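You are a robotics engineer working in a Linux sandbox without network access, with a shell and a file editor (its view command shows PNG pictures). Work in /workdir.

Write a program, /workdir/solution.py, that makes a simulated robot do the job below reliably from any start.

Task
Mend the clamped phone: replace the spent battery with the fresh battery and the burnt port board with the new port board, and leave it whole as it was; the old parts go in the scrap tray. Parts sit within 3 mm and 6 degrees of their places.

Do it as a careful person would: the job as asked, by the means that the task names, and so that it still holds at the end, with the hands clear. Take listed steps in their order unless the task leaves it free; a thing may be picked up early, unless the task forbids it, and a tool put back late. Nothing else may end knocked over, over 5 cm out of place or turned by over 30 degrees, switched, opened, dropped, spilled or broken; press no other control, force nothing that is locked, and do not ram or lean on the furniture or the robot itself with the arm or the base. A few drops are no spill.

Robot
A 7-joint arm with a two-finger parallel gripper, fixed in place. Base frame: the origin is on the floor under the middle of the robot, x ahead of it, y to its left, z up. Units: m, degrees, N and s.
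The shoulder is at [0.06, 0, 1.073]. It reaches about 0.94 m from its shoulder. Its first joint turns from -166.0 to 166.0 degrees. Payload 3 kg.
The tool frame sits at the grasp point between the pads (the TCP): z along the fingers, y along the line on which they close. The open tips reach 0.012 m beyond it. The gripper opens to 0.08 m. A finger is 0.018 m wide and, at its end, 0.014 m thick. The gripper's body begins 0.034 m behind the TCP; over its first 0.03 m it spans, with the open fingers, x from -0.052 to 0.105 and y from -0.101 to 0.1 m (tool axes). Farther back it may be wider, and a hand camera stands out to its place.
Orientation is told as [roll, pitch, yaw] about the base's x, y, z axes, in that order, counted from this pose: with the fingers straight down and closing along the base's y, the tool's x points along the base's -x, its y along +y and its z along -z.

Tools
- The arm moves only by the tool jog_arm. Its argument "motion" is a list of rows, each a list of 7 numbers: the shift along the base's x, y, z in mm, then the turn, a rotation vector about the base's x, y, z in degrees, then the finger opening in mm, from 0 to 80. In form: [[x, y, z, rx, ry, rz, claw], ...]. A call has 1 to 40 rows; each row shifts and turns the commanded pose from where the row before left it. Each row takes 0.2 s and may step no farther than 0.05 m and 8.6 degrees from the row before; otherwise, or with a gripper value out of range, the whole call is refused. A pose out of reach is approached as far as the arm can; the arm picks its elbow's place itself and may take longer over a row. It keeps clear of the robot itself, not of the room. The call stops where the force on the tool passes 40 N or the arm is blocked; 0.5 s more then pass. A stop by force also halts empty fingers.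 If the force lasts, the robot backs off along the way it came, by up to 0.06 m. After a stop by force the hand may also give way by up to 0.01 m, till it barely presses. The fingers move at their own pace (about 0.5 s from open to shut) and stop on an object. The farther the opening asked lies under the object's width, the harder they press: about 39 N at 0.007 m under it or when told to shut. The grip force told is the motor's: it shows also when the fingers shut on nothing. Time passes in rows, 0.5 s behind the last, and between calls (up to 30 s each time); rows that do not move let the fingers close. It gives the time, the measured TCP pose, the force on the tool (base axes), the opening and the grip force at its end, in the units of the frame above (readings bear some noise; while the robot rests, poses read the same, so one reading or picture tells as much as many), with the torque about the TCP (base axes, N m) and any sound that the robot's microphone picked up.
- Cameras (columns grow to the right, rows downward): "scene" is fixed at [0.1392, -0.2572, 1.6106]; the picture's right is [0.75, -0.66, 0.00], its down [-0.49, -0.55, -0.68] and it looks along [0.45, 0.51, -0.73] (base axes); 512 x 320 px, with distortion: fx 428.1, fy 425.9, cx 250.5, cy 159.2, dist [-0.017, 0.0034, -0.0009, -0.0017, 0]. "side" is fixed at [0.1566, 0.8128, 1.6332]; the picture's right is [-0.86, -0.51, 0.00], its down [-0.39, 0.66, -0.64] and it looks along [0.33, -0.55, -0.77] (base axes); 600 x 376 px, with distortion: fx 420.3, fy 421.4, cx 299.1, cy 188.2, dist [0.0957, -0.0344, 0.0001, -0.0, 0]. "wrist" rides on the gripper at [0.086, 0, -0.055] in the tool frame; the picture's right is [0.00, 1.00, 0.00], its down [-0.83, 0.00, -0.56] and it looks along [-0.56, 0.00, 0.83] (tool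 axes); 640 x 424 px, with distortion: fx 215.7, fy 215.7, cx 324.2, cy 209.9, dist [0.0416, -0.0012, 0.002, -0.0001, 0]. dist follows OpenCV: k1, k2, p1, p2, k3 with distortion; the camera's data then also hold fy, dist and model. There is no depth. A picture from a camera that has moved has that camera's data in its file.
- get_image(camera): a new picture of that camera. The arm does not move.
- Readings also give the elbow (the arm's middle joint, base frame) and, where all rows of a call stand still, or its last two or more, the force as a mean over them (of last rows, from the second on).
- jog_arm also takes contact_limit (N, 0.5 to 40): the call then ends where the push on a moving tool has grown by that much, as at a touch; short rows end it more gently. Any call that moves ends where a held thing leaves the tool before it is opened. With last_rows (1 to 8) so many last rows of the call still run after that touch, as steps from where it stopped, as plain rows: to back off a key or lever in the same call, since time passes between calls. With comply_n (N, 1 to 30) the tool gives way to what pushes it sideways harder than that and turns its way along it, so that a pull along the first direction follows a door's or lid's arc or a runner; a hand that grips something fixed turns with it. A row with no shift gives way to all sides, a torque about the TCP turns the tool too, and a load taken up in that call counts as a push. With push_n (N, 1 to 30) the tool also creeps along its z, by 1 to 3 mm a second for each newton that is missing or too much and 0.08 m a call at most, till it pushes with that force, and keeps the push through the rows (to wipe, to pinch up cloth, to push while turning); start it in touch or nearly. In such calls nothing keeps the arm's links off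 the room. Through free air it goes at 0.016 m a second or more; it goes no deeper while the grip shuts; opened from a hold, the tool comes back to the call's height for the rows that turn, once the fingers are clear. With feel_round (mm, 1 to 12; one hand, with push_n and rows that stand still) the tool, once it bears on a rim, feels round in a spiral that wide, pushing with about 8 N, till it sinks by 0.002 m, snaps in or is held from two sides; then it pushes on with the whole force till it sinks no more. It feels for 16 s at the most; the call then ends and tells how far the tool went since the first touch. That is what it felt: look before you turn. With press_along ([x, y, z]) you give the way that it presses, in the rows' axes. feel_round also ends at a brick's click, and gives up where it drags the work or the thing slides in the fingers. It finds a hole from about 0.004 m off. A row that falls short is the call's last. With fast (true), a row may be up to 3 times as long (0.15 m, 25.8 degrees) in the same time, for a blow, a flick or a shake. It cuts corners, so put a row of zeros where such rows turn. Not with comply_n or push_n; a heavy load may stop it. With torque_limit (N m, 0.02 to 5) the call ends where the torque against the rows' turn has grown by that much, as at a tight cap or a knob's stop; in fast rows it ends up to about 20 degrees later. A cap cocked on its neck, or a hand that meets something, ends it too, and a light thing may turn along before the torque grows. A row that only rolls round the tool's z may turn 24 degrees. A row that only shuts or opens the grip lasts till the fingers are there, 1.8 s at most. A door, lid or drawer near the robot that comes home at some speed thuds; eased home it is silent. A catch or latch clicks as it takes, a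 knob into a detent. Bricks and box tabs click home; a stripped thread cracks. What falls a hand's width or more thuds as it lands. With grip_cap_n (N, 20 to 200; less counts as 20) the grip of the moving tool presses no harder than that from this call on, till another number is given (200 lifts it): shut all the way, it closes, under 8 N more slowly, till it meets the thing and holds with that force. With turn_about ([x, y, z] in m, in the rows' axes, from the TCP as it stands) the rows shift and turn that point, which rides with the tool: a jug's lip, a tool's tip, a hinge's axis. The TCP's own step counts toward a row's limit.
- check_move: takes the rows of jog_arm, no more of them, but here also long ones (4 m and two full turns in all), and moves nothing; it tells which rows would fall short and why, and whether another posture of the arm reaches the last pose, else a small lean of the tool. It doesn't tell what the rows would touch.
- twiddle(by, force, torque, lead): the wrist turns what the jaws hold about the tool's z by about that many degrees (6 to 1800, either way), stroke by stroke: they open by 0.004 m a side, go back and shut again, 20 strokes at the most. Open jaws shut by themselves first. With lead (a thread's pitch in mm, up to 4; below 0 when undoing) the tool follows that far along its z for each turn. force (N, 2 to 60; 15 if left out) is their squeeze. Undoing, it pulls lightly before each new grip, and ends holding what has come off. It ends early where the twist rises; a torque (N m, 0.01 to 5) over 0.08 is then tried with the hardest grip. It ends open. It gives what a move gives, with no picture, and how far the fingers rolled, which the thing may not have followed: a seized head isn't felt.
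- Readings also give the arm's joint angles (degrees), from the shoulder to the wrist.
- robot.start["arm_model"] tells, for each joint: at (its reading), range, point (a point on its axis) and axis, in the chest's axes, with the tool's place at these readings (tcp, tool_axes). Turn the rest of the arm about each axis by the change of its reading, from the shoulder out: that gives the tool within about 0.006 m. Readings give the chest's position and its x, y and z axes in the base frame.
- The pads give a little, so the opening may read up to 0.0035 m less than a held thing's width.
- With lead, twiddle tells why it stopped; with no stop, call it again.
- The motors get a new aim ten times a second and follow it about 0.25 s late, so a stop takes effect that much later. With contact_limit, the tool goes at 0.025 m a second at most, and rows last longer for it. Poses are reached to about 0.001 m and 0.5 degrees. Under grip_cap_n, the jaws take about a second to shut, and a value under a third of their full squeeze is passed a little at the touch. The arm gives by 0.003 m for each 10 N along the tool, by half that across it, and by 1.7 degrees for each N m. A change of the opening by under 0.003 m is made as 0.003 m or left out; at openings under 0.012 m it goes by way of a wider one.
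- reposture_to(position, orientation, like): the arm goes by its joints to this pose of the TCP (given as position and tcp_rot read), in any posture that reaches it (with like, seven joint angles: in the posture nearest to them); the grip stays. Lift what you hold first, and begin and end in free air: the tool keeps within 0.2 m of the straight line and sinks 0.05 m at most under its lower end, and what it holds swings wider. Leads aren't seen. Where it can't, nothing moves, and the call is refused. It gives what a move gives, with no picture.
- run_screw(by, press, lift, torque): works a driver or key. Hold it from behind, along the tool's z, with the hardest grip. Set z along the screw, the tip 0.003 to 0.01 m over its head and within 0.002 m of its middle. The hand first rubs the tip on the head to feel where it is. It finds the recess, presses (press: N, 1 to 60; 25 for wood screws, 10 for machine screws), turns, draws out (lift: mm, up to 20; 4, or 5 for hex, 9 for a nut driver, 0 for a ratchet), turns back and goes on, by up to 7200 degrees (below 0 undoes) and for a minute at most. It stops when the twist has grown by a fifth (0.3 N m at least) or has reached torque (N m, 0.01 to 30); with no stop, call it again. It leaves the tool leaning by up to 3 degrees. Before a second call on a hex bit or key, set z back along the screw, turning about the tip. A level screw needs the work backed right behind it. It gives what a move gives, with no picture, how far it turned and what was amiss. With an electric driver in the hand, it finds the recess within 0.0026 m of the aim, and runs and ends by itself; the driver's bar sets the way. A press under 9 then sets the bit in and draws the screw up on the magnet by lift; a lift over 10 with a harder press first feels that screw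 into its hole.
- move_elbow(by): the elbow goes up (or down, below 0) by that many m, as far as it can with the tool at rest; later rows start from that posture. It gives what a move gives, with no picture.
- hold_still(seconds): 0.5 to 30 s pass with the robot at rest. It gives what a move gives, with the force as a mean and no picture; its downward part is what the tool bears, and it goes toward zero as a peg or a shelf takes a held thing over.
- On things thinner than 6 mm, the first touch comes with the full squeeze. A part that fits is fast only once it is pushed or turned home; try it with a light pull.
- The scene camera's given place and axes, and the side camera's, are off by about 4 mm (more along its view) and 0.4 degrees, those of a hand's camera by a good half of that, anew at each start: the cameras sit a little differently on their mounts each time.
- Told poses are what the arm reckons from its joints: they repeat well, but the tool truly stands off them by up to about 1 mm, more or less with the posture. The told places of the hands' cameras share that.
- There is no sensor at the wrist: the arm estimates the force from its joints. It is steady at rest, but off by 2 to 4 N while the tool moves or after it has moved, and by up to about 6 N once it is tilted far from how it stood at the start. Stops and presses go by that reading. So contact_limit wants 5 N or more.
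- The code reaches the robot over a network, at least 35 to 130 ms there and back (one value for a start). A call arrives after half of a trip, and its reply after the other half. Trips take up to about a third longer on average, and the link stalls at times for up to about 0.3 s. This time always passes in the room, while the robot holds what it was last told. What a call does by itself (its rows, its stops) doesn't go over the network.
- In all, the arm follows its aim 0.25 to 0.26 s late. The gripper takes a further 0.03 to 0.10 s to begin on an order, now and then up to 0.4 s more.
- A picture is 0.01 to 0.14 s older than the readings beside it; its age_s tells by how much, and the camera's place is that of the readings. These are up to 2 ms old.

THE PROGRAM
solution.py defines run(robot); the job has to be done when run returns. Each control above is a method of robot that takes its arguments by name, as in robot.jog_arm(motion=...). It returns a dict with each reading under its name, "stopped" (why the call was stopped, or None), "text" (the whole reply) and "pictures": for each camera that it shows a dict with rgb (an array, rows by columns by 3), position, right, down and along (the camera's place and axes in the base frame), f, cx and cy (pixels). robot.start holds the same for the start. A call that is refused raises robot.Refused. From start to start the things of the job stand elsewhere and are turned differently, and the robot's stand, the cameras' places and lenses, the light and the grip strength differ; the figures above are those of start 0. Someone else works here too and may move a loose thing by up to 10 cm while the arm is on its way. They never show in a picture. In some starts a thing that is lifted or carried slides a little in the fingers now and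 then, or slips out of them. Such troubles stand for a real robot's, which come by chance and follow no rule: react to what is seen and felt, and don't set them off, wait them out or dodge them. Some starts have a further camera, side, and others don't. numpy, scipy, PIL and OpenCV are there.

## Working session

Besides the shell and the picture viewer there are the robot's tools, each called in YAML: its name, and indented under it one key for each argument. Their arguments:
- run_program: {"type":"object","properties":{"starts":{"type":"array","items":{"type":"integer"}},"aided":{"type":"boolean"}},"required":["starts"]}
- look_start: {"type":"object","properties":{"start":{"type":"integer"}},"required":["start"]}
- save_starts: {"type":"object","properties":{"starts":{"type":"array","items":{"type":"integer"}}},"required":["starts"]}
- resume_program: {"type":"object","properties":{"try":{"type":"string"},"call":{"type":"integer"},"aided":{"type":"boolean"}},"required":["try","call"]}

Start 0 reads:
time_s: 0.0
position: [0.1645, 0.3442, 0.9971]
tcp_rot: [-0.1, 0.0, 0.1]
ft_force: [0.0, 0.0, 0.0]
torque: [0.0, 0.0, 0.0]
width: 0.0799
gripper_force: 0.1
joint angles: [72.4, -27.6, 0.7, 158.1, 0.4, 49.6, 72.7]
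elbow: [0.037, -0.07, 1.391]
chest position: [-0.0002, 0.0002, 1.073]
chest axes: [[1.0, 0.0, 0.0], [0.0, 1.0, 0.0], [0.0, 0.0, 1.0]]
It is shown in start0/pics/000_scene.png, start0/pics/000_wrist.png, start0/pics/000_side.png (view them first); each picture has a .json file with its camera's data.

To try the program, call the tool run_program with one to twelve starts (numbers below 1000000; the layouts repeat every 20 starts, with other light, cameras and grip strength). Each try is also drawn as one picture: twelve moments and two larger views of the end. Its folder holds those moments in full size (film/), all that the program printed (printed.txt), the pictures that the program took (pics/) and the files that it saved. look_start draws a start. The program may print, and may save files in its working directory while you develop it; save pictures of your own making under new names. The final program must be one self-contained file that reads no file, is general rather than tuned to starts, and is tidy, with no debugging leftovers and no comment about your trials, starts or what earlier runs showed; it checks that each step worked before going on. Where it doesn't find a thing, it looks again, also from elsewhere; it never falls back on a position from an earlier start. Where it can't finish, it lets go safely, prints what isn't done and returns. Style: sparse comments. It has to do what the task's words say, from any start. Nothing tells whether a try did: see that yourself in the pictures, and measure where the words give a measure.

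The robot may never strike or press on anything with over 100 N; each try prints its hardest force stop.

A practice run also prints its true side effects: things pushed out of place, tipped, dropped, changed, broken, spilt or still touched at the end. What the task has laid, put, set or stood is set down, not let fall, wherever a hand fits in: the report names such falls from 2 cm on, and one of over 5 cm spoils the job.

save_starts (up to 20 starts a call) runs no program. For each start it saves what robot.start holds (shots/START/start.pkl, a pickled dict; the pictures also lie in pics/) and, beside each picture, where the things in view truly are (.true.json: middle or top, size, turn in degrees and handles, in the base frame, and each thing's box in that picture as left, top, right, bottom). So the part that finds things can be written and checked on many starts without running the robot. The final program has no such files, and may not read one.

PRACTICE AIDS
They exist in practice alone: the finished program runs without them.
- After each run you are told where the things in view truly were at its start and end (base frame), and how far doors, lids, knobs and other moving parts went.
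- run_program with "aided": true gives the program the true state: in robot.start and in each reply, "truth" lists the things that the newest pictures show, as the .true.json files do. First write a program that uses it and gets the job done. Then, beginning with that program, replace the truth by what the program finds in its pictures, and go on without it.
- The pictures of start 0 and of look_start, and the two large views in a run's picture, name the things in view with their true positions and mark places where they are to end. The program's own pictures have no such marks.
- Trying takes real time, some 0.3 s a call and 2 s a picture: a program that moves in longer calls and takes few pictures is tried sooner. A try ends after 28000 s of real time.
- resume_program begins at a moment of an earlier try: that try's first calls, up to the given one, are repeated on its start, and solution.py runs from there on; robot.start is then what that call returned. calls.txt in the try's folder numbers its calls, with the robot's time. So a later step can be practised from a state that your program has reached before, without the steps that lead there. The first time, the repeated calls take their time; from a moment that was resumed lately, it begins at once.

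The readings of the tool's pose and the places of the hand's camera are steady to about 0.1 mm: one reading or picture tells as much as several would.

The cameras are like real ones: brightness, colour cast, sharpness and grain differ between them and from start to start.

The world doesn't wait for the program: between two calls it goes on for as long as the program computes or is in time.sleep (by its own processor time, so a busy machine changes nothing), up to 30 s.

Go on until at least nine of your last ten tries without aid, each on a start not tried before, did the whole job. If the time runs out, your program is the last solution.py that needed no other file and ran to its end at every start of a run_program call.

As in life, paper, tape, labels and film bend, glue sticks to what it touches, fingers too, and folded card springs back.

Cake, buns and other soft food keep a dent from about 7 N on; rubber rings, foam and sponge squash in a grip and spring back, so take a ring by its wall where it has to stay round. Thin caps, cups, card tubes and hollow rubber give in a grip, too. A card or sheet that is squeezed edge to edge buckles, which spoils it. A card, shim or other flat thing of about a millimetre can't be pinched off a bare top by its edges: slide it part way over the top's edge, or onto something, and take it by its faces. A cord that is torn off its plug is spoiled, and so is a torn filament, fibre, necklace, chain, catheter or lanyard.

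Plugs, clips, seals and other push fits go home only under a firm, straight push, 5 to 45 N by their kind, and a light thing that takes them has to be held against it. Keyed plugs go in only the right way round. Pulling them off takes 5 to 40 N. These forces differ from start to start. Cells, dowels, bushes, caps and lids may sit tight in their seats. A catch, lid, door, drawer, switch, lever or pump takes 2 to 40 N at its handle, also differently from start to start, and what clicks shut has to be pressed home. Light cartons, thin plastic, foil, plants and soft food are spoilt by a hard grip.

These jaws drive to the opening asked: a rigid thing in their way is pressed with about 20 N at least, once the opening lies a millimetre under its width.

```bash
cd /workdir; ls -laR . | head -50; cat start0/pics/*.json; nproc; free -g; python3 -V; pip list 2>/dev/null
```

```text
.:
total 16
drwxr-xr-x  4 agent agent 4096 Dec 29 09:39 .
drwxr-xr-x 22 root  root  4096 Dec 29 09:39 ..
drwxr-xr-x  2 agent agent 4096 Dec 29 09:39 pics
drwxr-xr-x  3 agent agent 4096 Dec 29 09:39 start0

./pics:
total 8
drwxr-xr-x 2 agent agent 4096 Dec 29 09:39 .
drwxr-xr-x 4 agent agent 4096 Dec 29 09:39 ..

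./start0:
total 12
drwxr-xr-x 3 agent agent 4096 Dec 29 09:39 .
drwxr-xr-x 4 agent agent 4096 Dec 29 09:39 ..
drwxr-xr-x 2 agent agent 4096 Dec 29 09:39 pics

./start0/pics:
total 912
drwxr-xr-x 2 agent agent   4096 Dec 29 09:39 .
drwxr-xr-x 3 agent agent   4096 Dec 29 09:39 ..
-rw-r--r-- 1 agent agent    277 Jan  1  1970 000_scene.json
-rw-r--r-- 1 agent agent 275530 Jan  1  1970 000_scene.png
-rw-r--r-- 1 agent agent    275 Jan  1  1970 000_side.json
-rw-r--r-- 1 agent agent 318799 Jan  1  1970 000_side.png
-rw-r--r-- 1 agent agent    273 Jan  1  1970 000_wrist.json
-rw-r--r-- 1 agent agent 315149 Jan  1  1970 000_wrist.png
{"position": [0.1392, -0.2572, 1.6106], "right": [0.7496, -0.6619, 0.0], "down": [-0.4865, -0.5509, -0.6781], "along": [0.4488, 0.5083, -0.735], "f": 428.1, "cx": 250.5, "cy": 159.2, "fy": 425.9, "dist": [-0.017, 0.0034, -0.0009, -0.0017, 0], "model": "radial", "age_s": 0.119}{"position": [0.1566, 0.8128, 1.6332], "right": [-0.8612, -0.5082, 0.0], "down": [-0.3901, 0.6612, -0.6408], "along": [0.3256, -0.5519, -0.7677], "f": 420.3, "cx": 299.1, "cy": 188.2, "fy": 421.4, "dist": [0.0957, -0.0344, 0.0001, -0.0, 0], "model": "radial", "age_s": 0.129}{"position": [0.0789, 0.3441, 1.051], "right": [-0.0011, 1.0, -0.0018], "down": [0.8268, 0.002, 0.5625], "along": [0.5625, -0.0009, -0.8268], "f": 215.7, "cx": 324.2, "cy": 209.9, "fy": 215.7, "dist": [0.0416, -0.0012, 0.002, -0.0001, 0], "model": "radial", "age_s": 0.044}2
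               total        used        free      shared  buff/cache   available
Mem:               3           0           3           0           0           3
Swap:              0           0           0
Python 3.13.15
```

View /workdir/start0/pics/000_scene.png

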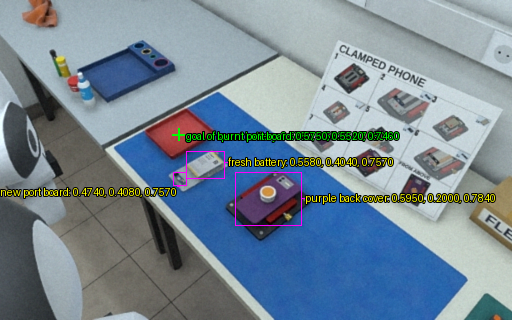

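View /workdir/start0/pics/000_wrist.png

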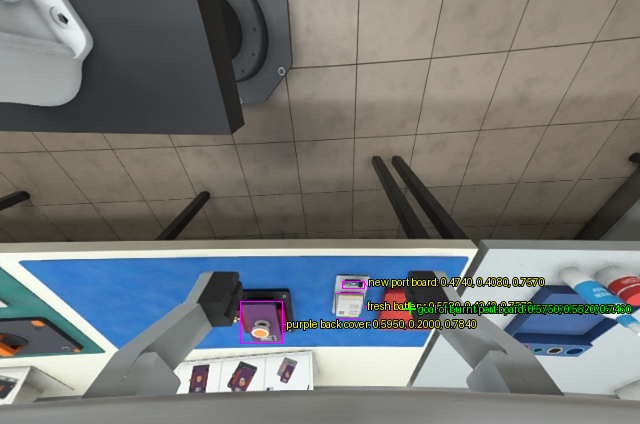

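View /workdir/start0/pics/000_side.png

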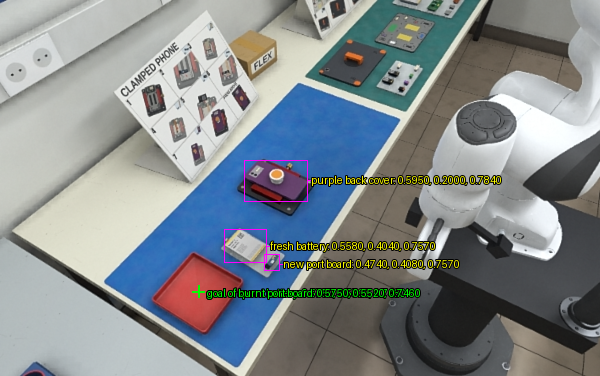

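save_starts:
  starts: [0,1,2,3,4,5,6,7,8,9,10,11,12,13,14,15,16,17,18,19]

```text
shots/0: start.pkl, pics/000_scene.true.json, pics/000_wrist.true.json, pics/000_side.true.json
shots/1: start.pkl, pics/000_scene.true.json, pics/000_wrist.true.json, pics/000_side.true.json
shots/2: start.pkl, pics/000_scene.true.json, pics/000_wrist.true.json, pics/000_side.true.json
shots/3: start.pkl, pics/000_scene.true.json, pics/000_wrist.true.json, pics/000_side.true.json
shots/4: start.pkl, pics/000_scene.true.json, pics/000_wrist.true.json, pics/000_side.true.json
shots/5: start.pkl, pics/000_scene.true.json, pics/000_wrist.true.json, pics/000_side.true.json
shots/6: start.pkl, pics/000_scene.true.json, pics/000_wrist.true.json, pics/000_side.true.json
shots/7: start.pkl, pics/000_scene.true.json, pics/000_wrist.true.json, pics/000_side.true.json
shots/8: start.pkl, pics/000_scene.true.json, pics/000_wrist.true.json, pics/000_side.true.json
shots/9: start.pkl, pics/000_scene.true.json, pics/000_wrist.true.json, pics/000_side.true.json
shots/10: start.pkl, pics/000_scene.true.json, pics/000_wrist.true.json, pics/000_side.true.json
shots/11: start.pkl, pics/000_scene.true.json, pics/000_wrist.true.json, pics/000_side.true.json
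shots/12: start.pkl, pics/000_scene.true.json, pics/000_wrist.true.json, pics/000_side.true.json
shots/13: start.pkl, pics/000_scene.true.json, pics/000_wrist.true.json, pics/000_side.true.json
shots/14: start.pkl, pics/000_scene.true.json, pics/000_wrist.true.json, pics/000_side.true.json
shots/15: start.pkl, pics/000_scene.true.json, pics/000_wrist.true.json, pics/000_side.true.json
shots/16: start.pkl, pics/000_scene.true.json, pics/000_wrist.true.json, pics/000_side.true.json
shots/17: start.pkl, pics/000_scene.true.json, pics/000_wrist.true.json, pics/000_side.true.json
shots/18: start.pkl, pics/000_scene.true.json, pics/000_wrist.true.json, pics/000_side.true.json
shots/19: start.pkl, pics/000_scene.true.json, pics/000_wrist.true.json, pics/000_side.true.json
```

```bash
cd /workdir; ls shots/0 shots/0/pics; cat shots/0/pics/000_scene.true.json; echo; python3 -c "
import pickle
d=pickle.load(open('shots/0/start.pkl','rb'))
for k,v in d.items():
    if k=='pictures':
        for c,p in v.items(): print(c,{a:(b if a!='rgb' else b.shape) for a,b in p.items()})
    else: print(k,':',v)
"
python3 -c "
import json,pickle
for i in range(20):
    d=pickle.load(open(f'shots/{i}/start.pkl','rb'))
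    print(i,d['position'],d['tcp_rot'],list(d['pictures']))
    t=json.load(open(f'shots/{i}/pics/000_scene.true.json'))
    print('   ',json.dumps(t)[:900])
"
```

```text
shots/0:
pics
start.pkl

shots/0/pics:
000_scene.json
000_scene.png
000_scene.true.json
000_side.json
000_side.png
000_side.true.json
000_wrist.json
000_wrist.png
000_wrist.true.json
{"time_s": 0.0, "things": [{"name": "new port board", "centre": [0.474, 0.408, 0.757], "size": [0.044, 0.013, 0.006], "yaw": -93.0, "tilt": 0, "foot_top_z": [0.754, 0.759], "box": [173, 172, 186, 185]}, {"name": "fresh battery", "centre": [0.558, 0.404, 0.757], "size": [0.056, 0.094, 0.005], "yaw": -93.0, "tilt": 0, "foot_top_z": [0.754, 0.759], "box": [186, 151, 224, 178]}, {"name": "purple back cover", "centre": [0.595, 0.2, 0.784], "size": [0.075, 0.162, 0.028], "yaw": -90.0, "tilt": 0, "foot_top_z": [0.77, 0.798], "box": [235, 172, 301, 225]}, {"name": "scrap", "top": [0.575, 0.552, 0.746], "size": [0.144, 0.134], "yaw": 0.0}]}
stopped : None
text : time_s: 0.0
position: [0.1645, 0.3442, 0.9971]
tcp_rot: [-0.1, 0.0, 0.1]
ft_force: [0.0, 0.0, 0.0]
torque: [0.0, 0.0, 0.0]
width: 0.0799
gripper_force: 0.1
joint angles: [72.4, -27.6, 0.7, 158.1, 0.4, 49.6, 72.7]
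elbow: [0.037, -0.07, 1.391]
chest position: [-0.0002, 0.0002, 1.073]
chest axes: [[1.0, 0.0, 0.0], [0.0, 1.0, 0.0], [0.0, 0.0, 1.0]]
time_s : 0.0
position : [0.1645, 0.3442, 0.9971]
tcp_rot : [-0.1, 0.0, 0.1]
ft_force : [0.0, 0.0, 0.0]
torque : [0.0, 0.0, 0.0]
width : 0.0799
gripper_force : 0.1
joint angles : [72.4, -27.6, 0.7, 158.1, 0.4, 49.6, 72.7]
elbow : [0.037, -0.07, 1.391]
chest position : [-0.0002, 0.0002, 1.073]
chest axes : [[1.0, 0.0, 0.0], [0.0, 1.0, 0.0], [0.0, 0.0, 1.0]]
scene {'position': array([ 0.1392, -0.2572,  1.6106]), 'right': array([ 0.7496, -0.6619,  0.    ]), 'down': array([-0.4865, -0.5509, -0.6781]), 'along': array([ 0.4488,  0.5083, -0.735 ]), 'f': 428.1, 'cx': 250.5, 'cy': 159.2, 'fy': 425.9, 'dist': array([-0.017 ,  0.0034, -0.0009, -0.0017,  0.    ]), 'model': 'radial', 'age_s': 0.119, 'rgb': (320, 512, 3)}
wrist {'position': array([0.0789, 0.3441, 1.051 ]), 'right': array([-0.0011,  1.    , -0.0018]), 'down': array([0.8268, 0.002 , 0.5625]), 'along': array([ 0.5625, -0.0009, -0.8268]), 'f': 215.7, 'cx': 324.2, 'cy': 209.9, 'fy': 215.7, 'dist': array([ 0.0416, -0.0012,  0.002 , -0.0001,  0.    ]), 'model': 'radial', 'age_s': 0.044, 'rgb': (424, 640, 3)}
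side {'position': array([0.1566, 0.8128, 1.6332]), 'right': array([-0.8612, -0.5082,  0.    ]), 'down': array([-0.3901,  0.6612, -0.6408]), 'along': array([ 0.3256, -0.5519, -0.7677]), 'f': 420.3, 'cx': 299.1, 'cy': 188.2, 'fy': 421.4, 'dist': array([ 0.0957, -0.0344,  0.0001, -0.    ,  0.    ]), 'model': 'radial', 'age_s': 0.129, 'rgb': (376, 600, 3)}
arm_model : {'at': [72.41, -27.62, 0.74, 158.14, 0.45, 49.56, 72.72], 'range': [[-164.0, 164.0], [-99.0, 99.0], [-164.0, 164.0], [6.0, 174.0], [-164.0, 164.0], [-33.0, 179.0], [-209.0, 119.0]], 'point': [[0.06, 0.0, 0.0], [0.06, 0.0, 0.0], [0.0157, -0.1396, 0.28], [0.0368, -0.0696, 0.3182], [0.1385, 0.2605, 0.1314], [0.1385, 0.2605, 0.1314], [0.1645, 0.3444, 0.0243]], 'axis': [[0.0, 0.0, 1.0], [-0.9532, 0.3022, 0.0], [-0.1401, -0.4419, 0.8861], [-0.9566, 0.2913, -0.006], [0.2252, 0.726, -0.6498], [-0.9551, 0.2961, -0.0001], [-0.0004, -0.0014, -1.0]], 'slides': [False, False, False, False, False, False, False], 'tcp': [0.1645, 0.3443, -0.0757], 'tool_axes': [[-1.0, -0.0009, 0.0004], [-0.0009, 1.0, -0.0014], [-0.0004, -0.0014, -1.0]]}
0 [0.1645, 0.3442, 0.9971] [-0.1, 0.0, 0.1] ['scene', 'wrist', 'side']
    {"time_s": 0.0, "things": [{"name": "new port board", "centre": [0.474, 0.408, 0.757], "size": [0.044, 0.013, 0.006], "yaw": -93.0, "tilt": 0, "foot_top_z": [0.754, 0.759], "box": [173, 172, 186, 185]}, {"name": "fresh battery", "centre": [0.558, 0.404, 0.757], "size": [0.056, 0.094, 0.005], "yaw": -93.0, "tilt": 0, "foot_top_z": [0.754, 0.759], "box": [186, 151, 224, 178]}, {"name": "purple back cover", "centre": [0.595, 0.2, 0.784], "size": [0.075, 0.162, 0.028], "yaw": -90.0, "tilt": 0, "foot_top_z": [0.77, 0.798], "box": [235, 172, 301, 225]}, {"name": "scrap", "top": [0.575, 0.552, 0.746], "size": [0.144, 0.134], "yaw":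 0.0}]}
1 [0.406, -0.1307, 1.0437] [0.0, 0.0, -0.1] ['scene', 'wrist', 'side']
    {"time_s": 0.0, "things": [{"name": "new port board", "centre": [0.629, 0.319, 0.757], "size": [0.044, 0.013, 0.006], "yaw": -71.0, "tilt": 0, "foot_top_z": [0.754, 0.759], "box": [209, 190, 224, 203]}, {"name": "fresh battery", "centre": [0.708, 0.346, 0.757], "size": [0.056, 0.094, 0.005], "yaw": -71.0, "tilt": 0, "foot_top_z": [0.754, 0.759], "box": [219, 165, 256, 194]}, {"name": "purple back cover", "centre": [0.745, 0.15, 0.784], "size": [0.075, 0.162, 0.028], "yaw": -90.0, "tilt": 0, "foot_top_z": [0.77, 0.798], "box": [255, 199, 328, 249]}, {"name": "scrap", "top": [0.725, 0.502, 0.746], "size": [0.144, 0.134], "yaw": 0.0}]}
2 [0.39, -0.1477, 1.0728] [0.0, 0.1, 0.1] ['scene', 'wrist', 'side']
    {"time_s": 0.0, "things": [{"name": "new port board", "centre": [0.679, 0.368, 0.757], "size": [0.044, 0.013, 0.006], "yaw": -113.0, "tilt": 0, "foot_top_z": [0.754, 0.759], "box": [217, 204, 235, 215]}, {"name": "fresh battery", "centre": [0.756, 0.336, 0.757], "size": [0.056, 0.094, 0.005], "yaw": -113.0, "tilt": 0, "foot_top_z": [0.754, 0.759], "box": [192, 175, 227, 205]}, {"name": "purple back cover", "centre": [0.745, 0.15, 0.784], "size": [0.075, 0.162, 0.028], "yaw": -90.0, "tilt": 0, "foot_top_z": [0.77, 0.798], "box": [220, 128, 280, 163]}, {"name": "scrap", "top": [0.725, 0.502, 0.746], "size": [0.144, 0.134], "yaw": 0.0}]}
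3 [0.41, -0.0957, 1.0387] [0.0, 0.0, 0.0] ['scene', 'wrist', 'side']
    {"time_s": 0.0, "things": [{"name": "new port board", "centre": [0.594, 0.405, 0.757], "size": [0.044, 0.013, 0.006], "yaw": -69.0, "tilt": 0, "foot_top_z": [0.754, 0.759], "box": [245, 179, 250, 187]}, {"name": "fresh battery", "centre": [0.672, 0.435, 0.757], "size": [0.056, 0.094, 0.005], "yaw": -69.0, "tilt": 0, "foot_top_z": [0.754, 0.759], "box": [214, 176, 240, 187]}, {"name": "purple back cover", "centre": [0.645, 0.25, 0.784], "size": [0.075, 0.162, 0.028], "yaw": -90.0, "tilt": 0, "foot_top_z": [0.77, 0.798], "box": [234, 143, 276, 165]}, {"name": "scrap", "top": [0.625, 0.602, 0.746], "size": [0.144, 0.134], "yaw": 0.0}, {"name": "small module board", "centre": [0.54, -0.385, 0.748], "size": [0.175, 0.101, 0.012], "yaw": -90.0, "tilt": 0, "foot_top_z": [0.742, 0.754], "box": [315, 85, 345, 105]}]}
4 [0.4732, 0.1075, 1.0465] [0.0, 0.0, 0.0] ['scene', 'wrist', 'side']
    {"time_s": 0.0, "things": [{"name": "new port board", "centre": [0.636, 0.271, 0.757], "size": [0.044, 0.013, 0.006], "yaw": -93.0, "tilt": 0, "foot_top_z": [0.754, 0.759], "box": [216, 189, 229, 200]}, {"name": "fresh battery", "centre": [0.719, 0.267, 0.757], "size": [0.056, 0.094, 0.005], "yaw": -93.0, "tilt": 0, "foot_top_z": [0.754, 0.759], "box": [190, 169, 220, 193]}, {"name": "purple back cover", "centre": [0.695, 0.1, 0.784], "size": [0.075, 0.162, 0.028], "yaw": -90.0, "tilt": 0, "foot_top_z": [0.77, 0.798], "box": [219, 133, 269, 168]}, {"name": "scrap", "top": [0.675, 0.452, 0.746], "size": [0.144, 0.134], "yaw": 0.0}, {"name": "spares board", "centre": [0.693, 0.269, 0.748], "size": [0.072, 0.143, 0.012], "yaw": -93.0, "tilt": 0, "foot_top_z": [0.742, 0.754], "box": [187, 169, 234, 206]}]}
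5 [0.4326, 0.1855, 1.085] [0.0, 0.0, 0.0] ['scene', 'wrist', 'side']
    {"time_s": 0.0, "things": [{"name": "new port board", "centre": [0.595, 0.425, 0.757], "size": [0.044, 0.013, 0.006], "yaw": -89.0, "tilt": 0, "foot_top_z": [0.754, 0.759], "box": [217, 201, 230, 215]}, {"name": "fresh battery", "centre": [0.679, 0.428, 0.757], "size": [0.056, 0.094, 0.005], "yaw": -89.0, "tilt": 0, "foot_top_z": [0.754, 0.759], "box": [175, 186, 215, 211]}, {"name": "purple back cover", "centre": [0.645, 0.2, 0.784], "size": [0.075, 0.162, 0.028], "yaw": -90.0, "tilt": 0, "foot_top_z": [0.77, 0.798], "box": [215, 130, 274, 160]}, {"name": "scrap", "top": [0.625, 0.552, 0.746], "size": [0.144, 0.134], "yaw": 0.0}]}
6 [0.4045, 0.0157, 1.0197] [0.0, 0.0, 0.0] ['scene', 'wrist', 'side']
    {"time_s": 0.0, "things": [{"name": "new port board", "centre": [0.734, 0.368, 0.757], "size": [0.044, 0.013, 0.006], "yaw": -94.0, "tilt": 0, "foot_top_z": [0.754, 0.759], "box": [195, 196, 209, 210]}, {"name": "fresh battery", "centre": [0.817, 0.363, 0.757], "size": [0.056, 0.094, 0.005], "yaw": -94.0, "tilt": 0, "foot_top_z": [0.754, 0.759], "box": [163, 174, 198, 203]}, {"name": "purple back cover", "centre": [0.745, 0.15, 0.784], "size": [0.075, 0.162, 0.028], "yaw": -90.0, "tilt": 0, "foot_top_z": [0.77, 0.798], "box": [214, 126, 271, 164]}, {"name": "scrap", "top": [0.725, 0.502, 0.746], "size": [0.144, 0.134], "yaw": 0.0}]}
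7 [0.5302, -0.0613, 1.0162] [0.0, 0.0, 0.0] ['scene', 'wrist', 'side']
    {"time_s": 0.0, "things": [{"name": "new port board", "centre": [0.538, 0.41, 0.757], "size": [0.044, 0.013, 0.006], "yaw": -88.0, "tilt": 0, "foot_top_z": [0.754, 0.759], "box": [227, 205, 238, 217]}, {"name": "fresh battery", "centre": [0.621, 0.413, 0.757], "size": [0.056, 0.094, 0.005], "yaw": -88.0, "tilt": 0, "foot_top_z": [0.754, 0.759], "box": [192, 189, 226, 213]}, {"name": "purple back cover", "centre": [0.645, 0.2, 0.784], "size": [0.075, 0.162, 0.028], "yaw": -90.0, "tilt": 0, "foot_top_z": [0.77, 0.798], "box": [211, 133, 262, 165]}, {"name": "scrap", "top": [0.625, 0.552, 0.746], "size": [0.144, 0.134], "yaw": 0.0}]}
8 [0.4765, -0.1086, 1.016] [-0.1, -0.1, 0.0] ['scene', 'wrist', 'side']
    {"time_s": 0.0, "things": [{"name": "new port board", "centre": [0.623, 0.327, 0.757], "size": [0.044, 0.013, 0.006], "yaw": -102.0, "tilt": 0, "foot_top_z": [0.754, 0.759], "box": [176, 201, 194, 213]}, {"name": "fresh battery", "centre": [0.704, 0.309, 0.757], "size": [0.056, 0.094, 0.005], "yaw": -102.0, "tilt": 0, "foot_top_z": [0.754, 0.759], "box": [151, 171, 186, 203]}, {"name": "purple back cover", "centre": [0.645, 0.1, 0.784], "size": [0.075, 0.162, 0.028], "yaw": -90.0, "tilt": 0, "foot_top_z": [0.77, 0.798], "box": [208, 124, 267, 167]}, {"name": "scrap", "top": [0.625, 0.452, 0.746], "size": [0.144, 0.134], "yaw": 0.0}]}
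9 [0.4408, 0.0788, 1.0268] [0.0, 0.0, 0.0] ['scene', 'wrist', 'side']
    {"time_s": 0.0, "things": [{"name": "new port board", "centre": [0.544, 0.282, 0.757], "size": [0.044, 0.013, 0.006], "yaw": -92.0, "tilt": 0, "foot_top_z": [0.754, 0.759], "box": [248, 196, 257, 209]}, {"name": "fresh battery", "centre": [0.627, 0.278, 0.757], "size": [0.056, 0.094, 0.005], "yaw": -92.0, "tilt": 0, "foot_top_z": [0.754, 0.759], "box": [202, 186, 242, 207]}, {"name": "purple back cover", "centre": [0.645, 0.1, 0.784], "size": [0.075, 0.162, 0.028], "yaw": -90.0, "tilt": 0, "foot_top_z": [0.77, 0.798], "box": [202, 139, 261, 162]}, {"name": "scrap", "top": [0.625, 0.452, 0.746], "size": [0.144, 0.134], "yaw": 0.0}, {"name": "spares board", "centre": [0.601, 0.279, 0.748], "size": [0.072, 0.143, 0.012], "yaw": -92.0, "tilt": 0, "foot_top_z": [0.742, 0.754], "box": [201, 187, 261, 216]}]}
10 [0.311, 0.3964, 1.0841] [0.0, 0.0, 0.0] ['scene', 'wrist', 'side']
    {"time_s": 0.0, "things": [{"name": "new port board", "centre": [0.54, 0.245, 0.757], "size": [0.044, 0.013, 0.006], "yaw": -75.0, "tilt": 0, "foot_top_z": [0.754, 0.759], "box": [195, 179, 213, 191]}, {"name": "fresh battery", "centre": [0.62, 0.267, 0.757], "size": [0.056, 0.094, 0.005], "yaw": -75.0, "tilt": 0, "foot_top_z": [0.754, 0.759], "box": [201, 143, 237, 178]}, {"name": "purple back cover", "centre": [0.645, 0.05, 0.784], "size": [0.075, 0.162, 0.028], "yaw": -90.0, "tilt": 0, "foot_top_z": [0.77, 0.798], "box": [264, 169, 330, 234]}, {"name": "scrap", "top": [0.625, 0.402, 0.746], "size": [0.144, 0.134], "yaw": 0.0}]}
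11 [0.3858, 0.1022, 1.065] [0.0, 0.1, -0.1] ['scene', 'wrist', 'side']
    {"time_s": 0.0, "things": [{"name": "new port board", "centre": [0.527, 0.303, 0.757], "size": [0.044, 0.013, 0.006], "yaw": -105.0, "tilt": 0, "foot_top_z": [0.754, 0.759], "box": [205, 168, 210, 177]}, {"name": "fresh battery", "centre": [0.607, 0.282, 0.757], "size": [0.056, 0.094, 0.005], "yaw": -105.0, "tilt": 0, "foot_top_z": [0.754, 0.759], "box": [218, 167, 247, 178]}, {"name": "purple back cover", "centre": [0.645, 0.1, 0.784], "size": [0.075, 0.162, 0.028], "yaw": -90.0, "tilt": 0, "foot_top_z": [0.77, 0.798], "box": [230, 188, 289, 214]}, {"name": "scrap", "top": [0.625, 0.452, 0.746], "size": [0.144, 0.134], "yaw": 0.0}, {"name": "spares board", "centre": [0.582, 0.288, 0.748], "size": [0.072, 0.143, 0.012], "yaw": -105.0, "tilt": 0, "foot_top_z": [0.742, 0.754], "box": [203, 168, 247, 182]}]}
12 [0.4077, 0.102, 1.033] [0.1, 0.1, 0.0] ['scene', 'wrist', 'side']
    {"time_s": 0.0, "things": [{"name": "new port board", "centre": [0.572, 0.376, 0.757], "size": [0.044, 0.013, 0.006], "yaw": -101.0, "tilt": 0, "foot_top_z": [0.754, 0.759], "box": [151, 166, 159, 180]}, {"name": "fresh battery", "centre": [0.654, 0.36, 0.757], "size": [0.056, 0.094, 0.005], "yaw": -101.0, "tilt": 0, "foot_top_z": [0.754, 0.759], "box": [168, 157, 205, 178]}, {"name": "purple back cover", "centre": [0.695, 0.15, 0.784], "size": [0.075, 0.162, 0.028], "yaw": -90.0, "tilt": 0, "foot_top_z": [0.77, 0.798], "box": [198, 192, 275, 240]}, {"name": "scrap", "top": [0.675, 0.502, 0.746], "size": [0.144, 0.134], "yaw": 0.0}, {"name": "spares board", "centre": [0.628, 0.365, 0.748], "size": [0.072, 0.143, 0.012], "yaw": -101.0, "tilt": 0, "foot_top_z": [0.742, 0.754], "box": [149, 158, 208, 187]}]}
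13 [0.4773, 0.0865, 1.0819] [0.0, 0.0, 0.0] ['scene', 'wrist', 'side']
    {"time_s": 0.0, "things": [{"name": "new port board", "centre": [0.559, 0.45, 0.757], "size": [0.044, 0.013, 0.006], "yaw": -102.0, "tilt": 0, "foot_top_z": [0.754, 0.759], "box": [218, 197, 232, 210]}, {"name": "fresh battery", "centre": [0.641, 0.433, 0.757], "size": [0.056, 0.094, 0.005], "yaw": -102.0, "tilt": 0, "foot_top_z": [0.754, 0.759], "box": [182, 180, 220, 205]}, {"name": "purple back cover", "centre": [0.595, 0.25, 0.784], "size": [0.075, 0.162, 0.028], "yaw": -90.0, "tilt": 0, "foot_top_z": [0.77, 0.798], "box": [211, 138, 270, 165]}, {"name": "scrap", "top": [0.575, 0.602, 0.746], "size": [0.144, 0.134], "yaw": 0.0}]}
14 [0.4574, 0.1621, 1.0113] [0.0, 0.0, 0.0] ['scene', 'wrist', 'side']
    {"time_s": 0.0, "things": [{"name": "new port board", "centre": [0.498, 0.451, 0.757], "size": [0.044, 0.013, 0.006], "yaw": -104.0, "tilt": 0, "foot_top_z": [0.754, 0.759], "box": [250, 200, 263, 215]}, {"name": "fresh battery", "centre": [0.579, 0.431, 0.757], "size": [0.056, 0.094, 0.005], "yaw": -104.0, "tilt": 0, "foot_top_z": [0.754, 0.759], "box": [213, 180, 250, 209]}, {"name": "purple back cover", "centre": [0.595, 0.25, 0.784], "size": [0.075, 0.162, 0.028], "yaw": -90.0, "tilt": 0, "foot_top_z": [0.77, 0.798], "box": [215, 125, 274, 155]}, {"name": "scrap", "top": [0.575, 0.602, 0.746], "size": [0.144, 0.134], "yaw": 0.0}, {"name": "spares board", "centre": [0.553, 0.437, 0.748], "size": [0.072, 0.143, 0.012], "yaw": -104.0, "tilt": 0, "foot_top_z": [0.742, 0.754], "box": [210, 179, 268, 221]}]}
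15 [0.3797, 0.3045, 1.0572] [0.0, 0.0, 0.1] ['scene', 'wrist', 'side']
    {"time_s": 0.0, "things": [{"name": "new port board", "centre": [0.155, 0.584, 0.757], "size": [0.044, 0.013, 0.006], "yaw": -16.0, "tilt": 0, "foot_top_z": [0.754, 0.759], "box": [220, 183, 225, 197]}, {"name": "fresh battery", "centre": [0.178, 0.665, 0.757], "size": [0.056, 0.094, 0.005], "yaw": -16.0, "tilt": 0, "foot_top_z": [0.754, 0.759], "box": [179, 182, 210, 203]}, {"name": "purple back cover", "centre": [0.279, 0.492, 0.784], "size": [0.075, 0.162, 0.028], "yaw": -45.0, "tilt": 0, "foot_top_z": [0.77, 0.798], "box": [208, 131, 261, 163]}, {"name": "scrap", "top": [0.016, 0.726, 0.746], "size": [0.144, 0.134], "yaw": 45.0}]}
16 [0.4344, 0.2157, 1.0441] [0.0, 0.0, 0.0] ['scene', 'wrist', 'side']
    {"time_s": 0.0, "things": [{"name": "new port board", "centre": [0.632, 0.39, 0.757], "size": [0.044, 0.013, 0.006], "yaw": -110.0, "tilt": 0, "foot_top_z": [0.754, 0.759], "box": [222, 200, 239, 211]}, {"name": "fresh battery", "centre": [0.711, 0.362, 0.757], "size": [0.056, 0.094, 0.005], "yaw": -110.0, "tilt": 0, "foot_top_z": [0.754, 0.759], "box": [195, 172, 230, 201]}, {"name": "purple back cover", "centre": [0.695, 0.2, 0.784], "size": [0.075, 0.162, 0.028], "yaw": -90.0, "tilt": 0, "foot_top_z": [0.77, 0.798], "box": [221, 132, 281, 167]}, {"name": "scrap", "top": [0.675, 0.552, 0.746], "size": [0.144, 0.134], "yaw": 0.0}, {"name": "spares board", "centre": [0.686, 0.371, 0.748], "size": [0.072, 0.143, 0.012], "yaw": -110.0, "tilt": 0, "foot_top_z": [0.742, 0.754], "box": [192, 173, 245, 218]}]}
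17 [0.3637, 0.4252, 1.0568] [-0.1, 0.1, -0.1] ['scene', 'wrist', 'side']
    {"time_s": 0.0, "things": [{"name": "new port board", "centre": [0.638, 0.423, 0.757], "size": [0.044, 0.013, 0.006], "yaw": -114.0, "tilt": 0, "foot_top_z": [0.754, 0.759], "box": [215, 152, 220, 163]}, {"name": "fresh battery", "centre": [0.714, 0.389, 0.757], "size": [0.056, 0.094, 0.005], "yaw": -114.0, "tilt": 0, "foot_top_z": [0.754, 0.759], "box": [226, 144, 256, 163]}, {"name": "purple back cover", "centre": [0.645, 0.2, 0.784], "size": [0.075, 0.162, 0.028], "yaw": -90.0, "tilt": 0, "foot_top_z": [0.77, 0.798], "box": [233, 178, 288, 221]}, {"name": "scrap", "top": [0.625, 0.552, 0.746], "size": [0.144, 0.134], "yaw": 0.0}, {"name": "scrap tray", "centre": [0.625, 0.552, 0.752], "size": [0.15, 0.14, 0.02], "yaw": 0.0, "tilt": 0, "foot_top_z": [0.742, 0.762], "box": [165, 114, 222, 160]}]}
18 [0.4001, -0.0107, 1.0318] [0.0, 0.0, 0.0] ['scene', 'wrist', 'side']
    {"time_s": 0.0, "things": [{"name": "new port board", "centre": [0.577, 0.285, 0.757], "size": [0.044, 0.013, 0.006], "yaw": -104.0, "tilt": 0, "foot_top_z": [0.754, 0.759], "box": [224, 197, 239, 210]}, {"name": "fresh battery", "centre": [0.659, 0.266, 0.757], "size": [0.056, 0.094, 0.005], "yaw": -104.0, "tilt": 0, "foot_top_z": [0.754, 0.759], "box": [192, 173, 228, 202]}, {"name": "purple back cover", "centre": [0.645, 0.1, 0.784], "size": [0.075, 0.162, 0.028], "yaw": -90.0, "tilt": 0, "foot_top_z": [0.77, 0.798], "box": [213, 128, 271, 163]}, {"name": "scrap", "top": [0.625, 0.452, 0.746], "size": [0.144, 0.134], "yaw": 0.0}]}
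19 [0.4233, -0.2371, 0.9923] [0.0, 0.1, 0.0] ['scene', 'wrist', 'side']
    {"time_s": 0.0, "things": [{"name": "new port board", "centre": [0.686, 0.254, 0.757], "size": [0.044, 0.013, 0.006], "yaw": -87.0, "tilt": 0, "foot_top_z": [0.754, 0.759], "box": [182, 194, 198, 207]}, {"name": "fresh battery", "centre": [0.77, 0.259, 0.757], "size": [0.056, 0.094, 0.005], "yaw": -87.0, "tilt": 0, "foot_top_z": [0.754, 0.759], "box": [149, 173, 187, 201]}, {"name": "purple back cover", "centre": [0.695, 0.05, 0.784], "size": [0.075, 0.162, 0.028], "yaw": -90.0, "tilt": 0, "foot_top_z": [0.77, 0.798], "box": [212, 133, 271, 173]}, {"name": "scrap", "top": [0.675, 0.402, 0.746], "size": [0.144, 0.134], "yaw": 0.0}]}
```

```bash
cd /workdir; mkdir -p tmp; python3 -c "
import cv2,numpy as np
for cam in ['scene','side']:
    ims=[cv2.resize(cv2.imread(f'shots/{i}/pics/000_{cam}.png'),(480,300),interpolation=cv2.INTER_AREA) for i in range(20)]
    for i,im in enumerate(ims): cv2.putText(im,str(i),(5,20),0,0.7,(0,255,255),2)
    cv2.imwrite(f'tmp/all_{cam}.png',np.vstack([np.hstack(ims[r*4:r*4+4]) for r in range(5)]))
"
```

```text
(no output)
```

View /workdir/tmp/all_scene.png

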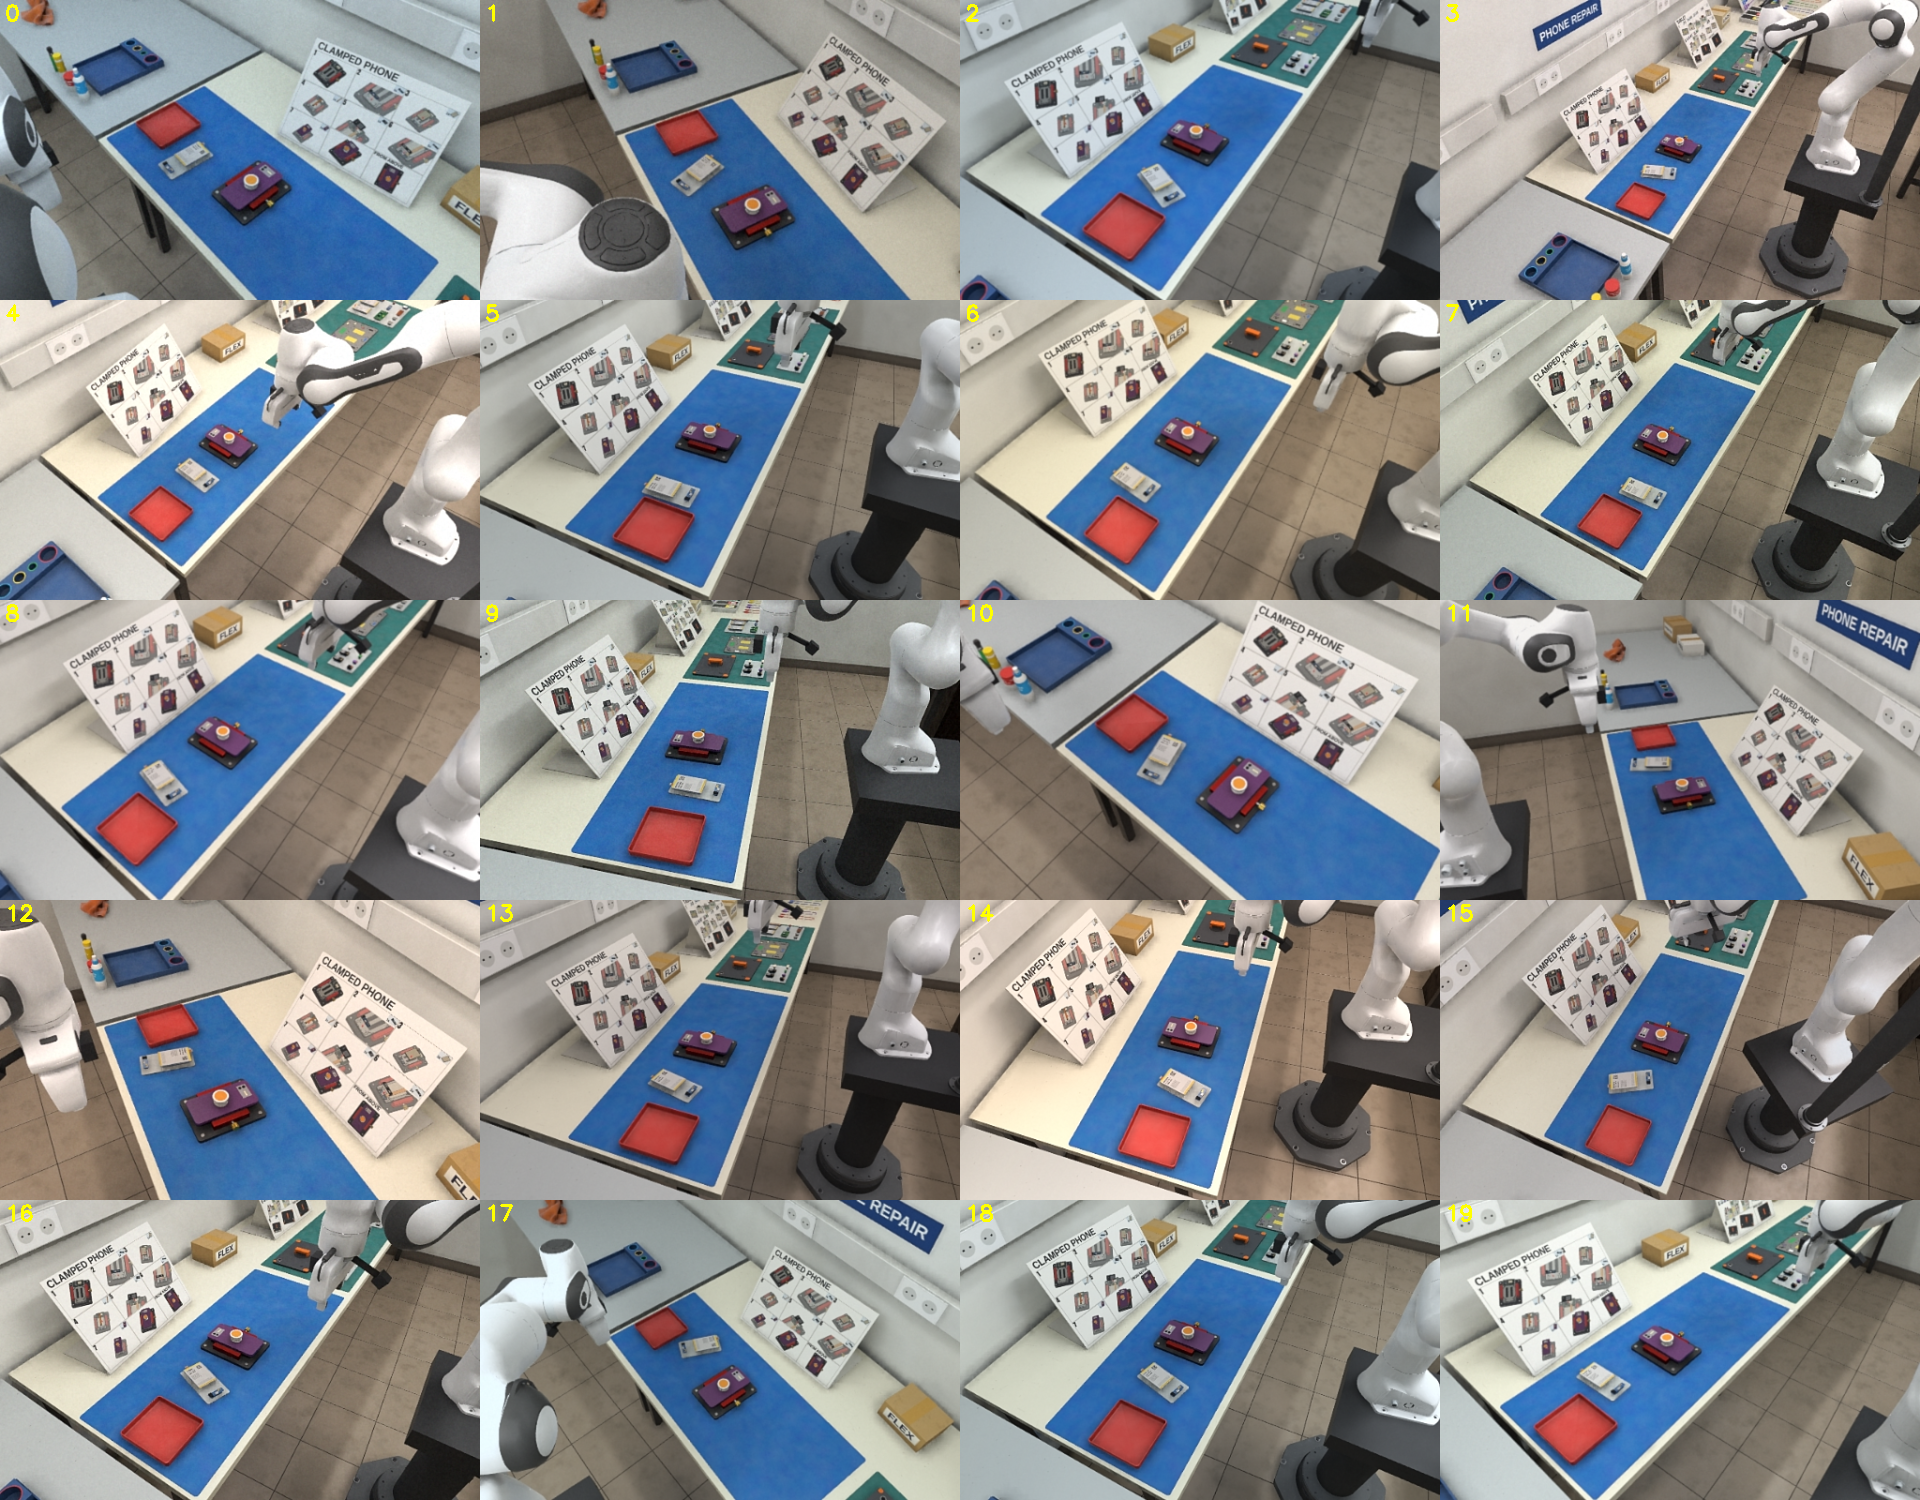

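```bash
cd /workdir; cat > dev_tri.py <<'E'
import pickle,numpy as np,cv2
d=pickle.load(open('shots/0/start.pkl','rb'))
def ray(p,uv):
    K=np.array([[p['f'],0,p['cx']],[0,p['fy'],p['cy']],[0,0,1]])
    x,y=cv2.undistortPoints(np.array([[uv]],float),K,p['dist'])[0,0]
    v=p['along']+x*p['right']+y*p['down']; return p['position'],v/np.linalg.norm(v)
def tri(rs):
    A=sum(np.eye(3)-np.outer(v,v) for o,v in rs); b=sum((np.eye(3)-np.outer(v,v))@o for o,v in rs)
    return np.linalg.solve(A,b)
for a,b in [((337,41),(114,92)),((503,106),(208,11)),((440,222),(257,96)),((297,137),(190,182))]:
    print(tri([ray(d['pictures']['scene'],a),ray(d['pictures']['side'],b)]))
E
python3 dev_tri.py
```

```text
[0.95207855 0.32647708 1.00360418]
[ 1.00515555 -0.08917122  1.00896734]
[ 0.8783894  -0.11894011  0.73058377]
[0.80953267 0.30985694 0.75294674]
```

```bash
cd /workdir; cat > devlib.py <<'E'
import numpy as np, cv2, pickle, json
from scipy.spatial.transform import Rotation as Rot
R0 = np.diag([-1.0, 1.0, -1.0])
CAM_P = np.array([0.086, 0, -0.055])
def rpy(r, p, y):
    return Rot.from_euler('xyz', [r, p, y], degrees=True).as_matrix() @ R0
class Dev:
    def __init__(s, robot):
        s.r = robot; s.last = robot.start; s.claw = min(80, s.last['width'] * 1000); s.n = 0
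    @property
    def p(s): return np.array(s.last['position'], float)
    @property
    def R(s): return rpy(*s.last['tcp_rot'])
    def jog(s, rows, **kw):
        s.last = s.r.jog_arm(motion=[[float(v) for v in r] for r in rows], **kw)
        l = s.last
        print('jog', len(rows), kw, l['position'], l['tcp_rot'], 'F', l['ft_force'], 'w', l['width'], l['gripper_force'], 'STOP:' + str(l['stopped']) if l['stopped'] else '', [x for x in l['text'].split('\n') if 'sound' in x.lower() or 'hear' in x.lower()])
        return l
    def go(s, p, R=None, claw=None, step=0.03, **kw):
        if claw is not None: s.claw = claw
        d = np.array(p, float) - s.p
        w = np.zeros(3) if R is None else Rot.from_matrix(R @ s.R.T).as_rotvec(degrees=True)
        n = int(max(1, np.ceil(np.linalg.norm(d) / step), np.ceil(np.linalg.norm(w) / 7)))
        rows = [[*(d * 1000 / n), *(w / n), s.claw]] * n
        while rows:
            l = s.jog(rows[:40], **kw); rows = rows[40:]
        return l
    def camgo(s, c, R, **kw):
        return s.go(np.array(c) - R @ CAM_P, R, **kw)
    def look(s, target, R, dist, **kw):
        along = R @ np.array([-0.5625, 0, 0.8268])
        return s.camgo(np.array(target) - along * dist, R, **kw)
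    def pic(s, name, cam='wrist'):
        l = s.r.get_image(camera=cam)
        p = dict(l['pictures'][cam]); p['tcp'] = l.get('position'); p['rot'] = l.get('tcp_rot'); p['truth'] = l.get('truth')
        pickle.dump(p, open(f'{name}.pkl', 'wb'))
        return p
E
cat > body.py <<'E'
def run(robot):
    d = Dev(robot)
    print(robot.start.get('truth'))
    d.go([0.45,0.2,1.0], rpy(0,0,0))
    print(d.last.keys()); print(d.last['text'])
    p=d.pic('over'); print(p['truth'])
    TL=np.array([0.955,0.325,1.003]);TR=np.array([1.005,-0.09,1.005]);BL=np.array([0.815,0.308,0.747])
    u=TR-TL; v=BL-TL
    R=rpy(0,-27,7)
    d.look(TL+u*.5+v*.5,R,0.25); d.pic('sheet')
    for j,b in enumerate([0.27,0.53,0.72]):
        for i,a in enumerate([0.17,0.5,0.83]):
            d.look(TL+u*a+v*b,R,0.135, contact_limit=10) if 0 else d.look(TL+u*a+v*b,R,0.135)
            d.pic(f'sheet{j}{i}')
    d.go([0.6,0.2,0.95],rpy(0,0,0))
    for k,(t,R,dist) in enumerate([([0.595,0.2,0.77],rpy(0,34,0),0.16),([0.595,0.2,0.77],rpy(0,0,0),0.18),([0.595,0.2,0.77],rpy(0,0,80),0.18),([0.595,0.2,0.77],rpy(0,0,-80),0.18),([0.53,0.404,0.757],rpy(0,0,0),0.16),([0.53,0.404,0.757],rpy(0,34,0),0.14),([0.53,0.404,0.757],rpy(0,0,-80),0.15)]):
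        d.look(t,R,dist); p=d.pic(f'v{k}')
    print(p['truth'])
E
cat devlib.py body.py > solution.py
```

```text
(no output)
```

run_program:
  starts: [0]
  aided: true

```text
start 0: the program ran to its end; ended at 51 s after 37 calls; force stops 0; side effects: none; picture: runs/002_start0/film.png
truly, at the start (base frame, m): new port board middle [0.474, 0.408, 0.757], turned -93.0 degrees; fresh battery middle [0.558, 0.404, 0.757], turned -93.0 degrees; purple back cover middle [0.595, 0.2, 0.784], turned -90.0 degrees; scrap top [0.575, 0.552, 0.746], turned 0.0 degrees
truly, at the end (base frame, m): new port board middle [0.474, 0.408, 0.757], turned -93.0 degrees; fresh battery middle [0.558, 0.404, 0.757], turned -93.0 degrees; purple back cover middle [0.595, 0.2, 0.784], turned -90.0 degrees; scrap top [0.575, 0.552, 0.746], turned 0.0 degrees; spares board middle [0.531, 0.405, 0.748], turned -93.0 degrees; scrap tray middle [0.575, 0.552, 0.752], turned 0.0 degrees
8], 'size': [0.072, 0.143, 0.012], 'yaw': -93.0, 'tilt': 0, 'foot_top_z': [0.742, 0.754]}]
jog 12 {} [0.7923, 0.0952, 0.9873] [0.2, -27.0, 6.7] F [-1.5, 0.7, 0.7] w 0.0799 0.1  []
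jog 7 {} [0.9088, 0.2475, 0.989] [-0.1, -27.1, 6.9] F [-0.7, 0.5, 1.0] w 0.0799 0.1  []
jog 5 {} [0.9263, 0.1112, 0.9902] [0.0, -27.1, 7.1] F [-0.1, 1.4, 0.5] w 0.0799 0.0  []
jog 5 {} [0.9416, -0.0258, 0.991] [0.1, -27.1, 7.1] F [-0.7, 1.6, 0.6] w 0.0799 0.0  []
jog 10 {} [0.8733, 0.2428, 0.9227] [-0.4, -26.9, 7.1] F [0.2, 0.2, 1.1] w 0.0799 0.1  []
jog 5 {} [0.8889, 0.106, 0.9234] [0.5, -26.9, 6.9] F [-0.8, 0.5, 0.0] w 0.0799 0.1  []
jog 5 {} [0.9062, -0.0303, 0.9234] [0.1, -27.2, 7.1] F [-0.7, 1.3, -0.1] w 0.0799 0.1  []
jog 10 {} [0.8465, 0.2381, 0.8755] [-0.3, -26.8, 7.2] F [-0.1, 0.3, 0.6] w 0.0799 0.1  []
jog 5 {} [0.863, 0.1026, 0.8741] [-0.2, -26.8, 6.9] F [-1.1, -0.5, 0.8] w 0.0799 0.2  []
jog 5 {} [0.8787, -0.0325, 0.8754] [0.3, -27.3, 6.7] F [-0.1, 0.3, 0.6] w 0.0799 0.0  []
jog 13 {} [0.5998, 0.2005, 0.9498] [-0.2, -0.2, 0.1] F [-0.9, -0.5, 0.2] w 0.0799 0.0  []
jog 5 {} [0.6344, 0.2, 0.8357] [0.4, 34.5, 0.4] F [-0.8, -0.1, -2.2] w 0.0799 0.1  []
jog 5 {} [0.5806, 0.1995, 0.8644] [0.2, -0.4, -0.3] F [-0.8, -0.4, -0.7] w 0.0799 0.2  []
jog 12 {} [0.5935, 0.1861, 0.864] [-0.1, 0.2, 80.4] F [-1.4, 0.2, 0.1] w 0.0799 0.0  []
jog 23 {} [0.5929, 0.2162, 0.8642] [-0.1, 0.3, -80.2] F [-0.4, -0.4, 0.1] w 0.0799 0.1  []
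jog 12 {} [0.5261, 0.4042, 0.8345] [-0.1, -0.1, -0.1] F [-1.3, -0.2, 0.2] w 0.0799 0.0  []
jog 5 {} [0.5689, 0.4044, 0.8039] [0.3, 33.9, 0.4] F [-2.0, 0.9, -0.8] w 0.0799 0.1  []
jog 13 {} [0.5308, 0.4016, 0.8254] [0.2, 0.0, -80.3] F [-0.4, 0.8, 0.1] w 0.0799 0.0  []
[{'name': 'new port board', 'centre': [0.474, 0.408, 0.757], 'size': [0.044, 0.013, 0.006], 'yaw': -93.0, 'tilt': 0, 'foot_top_z': [0.754, 0.759]}, {'name': 'fresh battery', 'centre': [0.558, 0.404, 0.757], 'size': [0.056, 0.094, 0.005], 'yaw': -93.0, 'tilt': 0, 'foot_top_z': [0.754, 0.759]}, {'name': 'purple back cover', 'centre': [0.595, 0.2, 0.784], 'size': [0.075, 0.162, 0.028], 'yaw': -90.0, 'tilt': 0, 'foot_top_z': [0.77, 0.798]}, {'name': 'scrap', 'top': [0.575, 0.552, 0.746], 'size': [0.144, 0.134], 'yaw': 0.0}, {'name': 'spares board', 'centre': [0.531, 0.405, 0.748], 'size': [0.072, 0.143, 0.012], 'yaw': -93.0, 'tilt': 0, 'foot_top_z': [0.742, 0.754]}, {'name': 'scrap tray', 'centre': [0.575, 0.552, 0.752], 'size': [0.15, 0.14, 0.02], 'yaw': 0.0, 'tilt': 0, 'foot_top_z': [0.742, 0.762]}]
```

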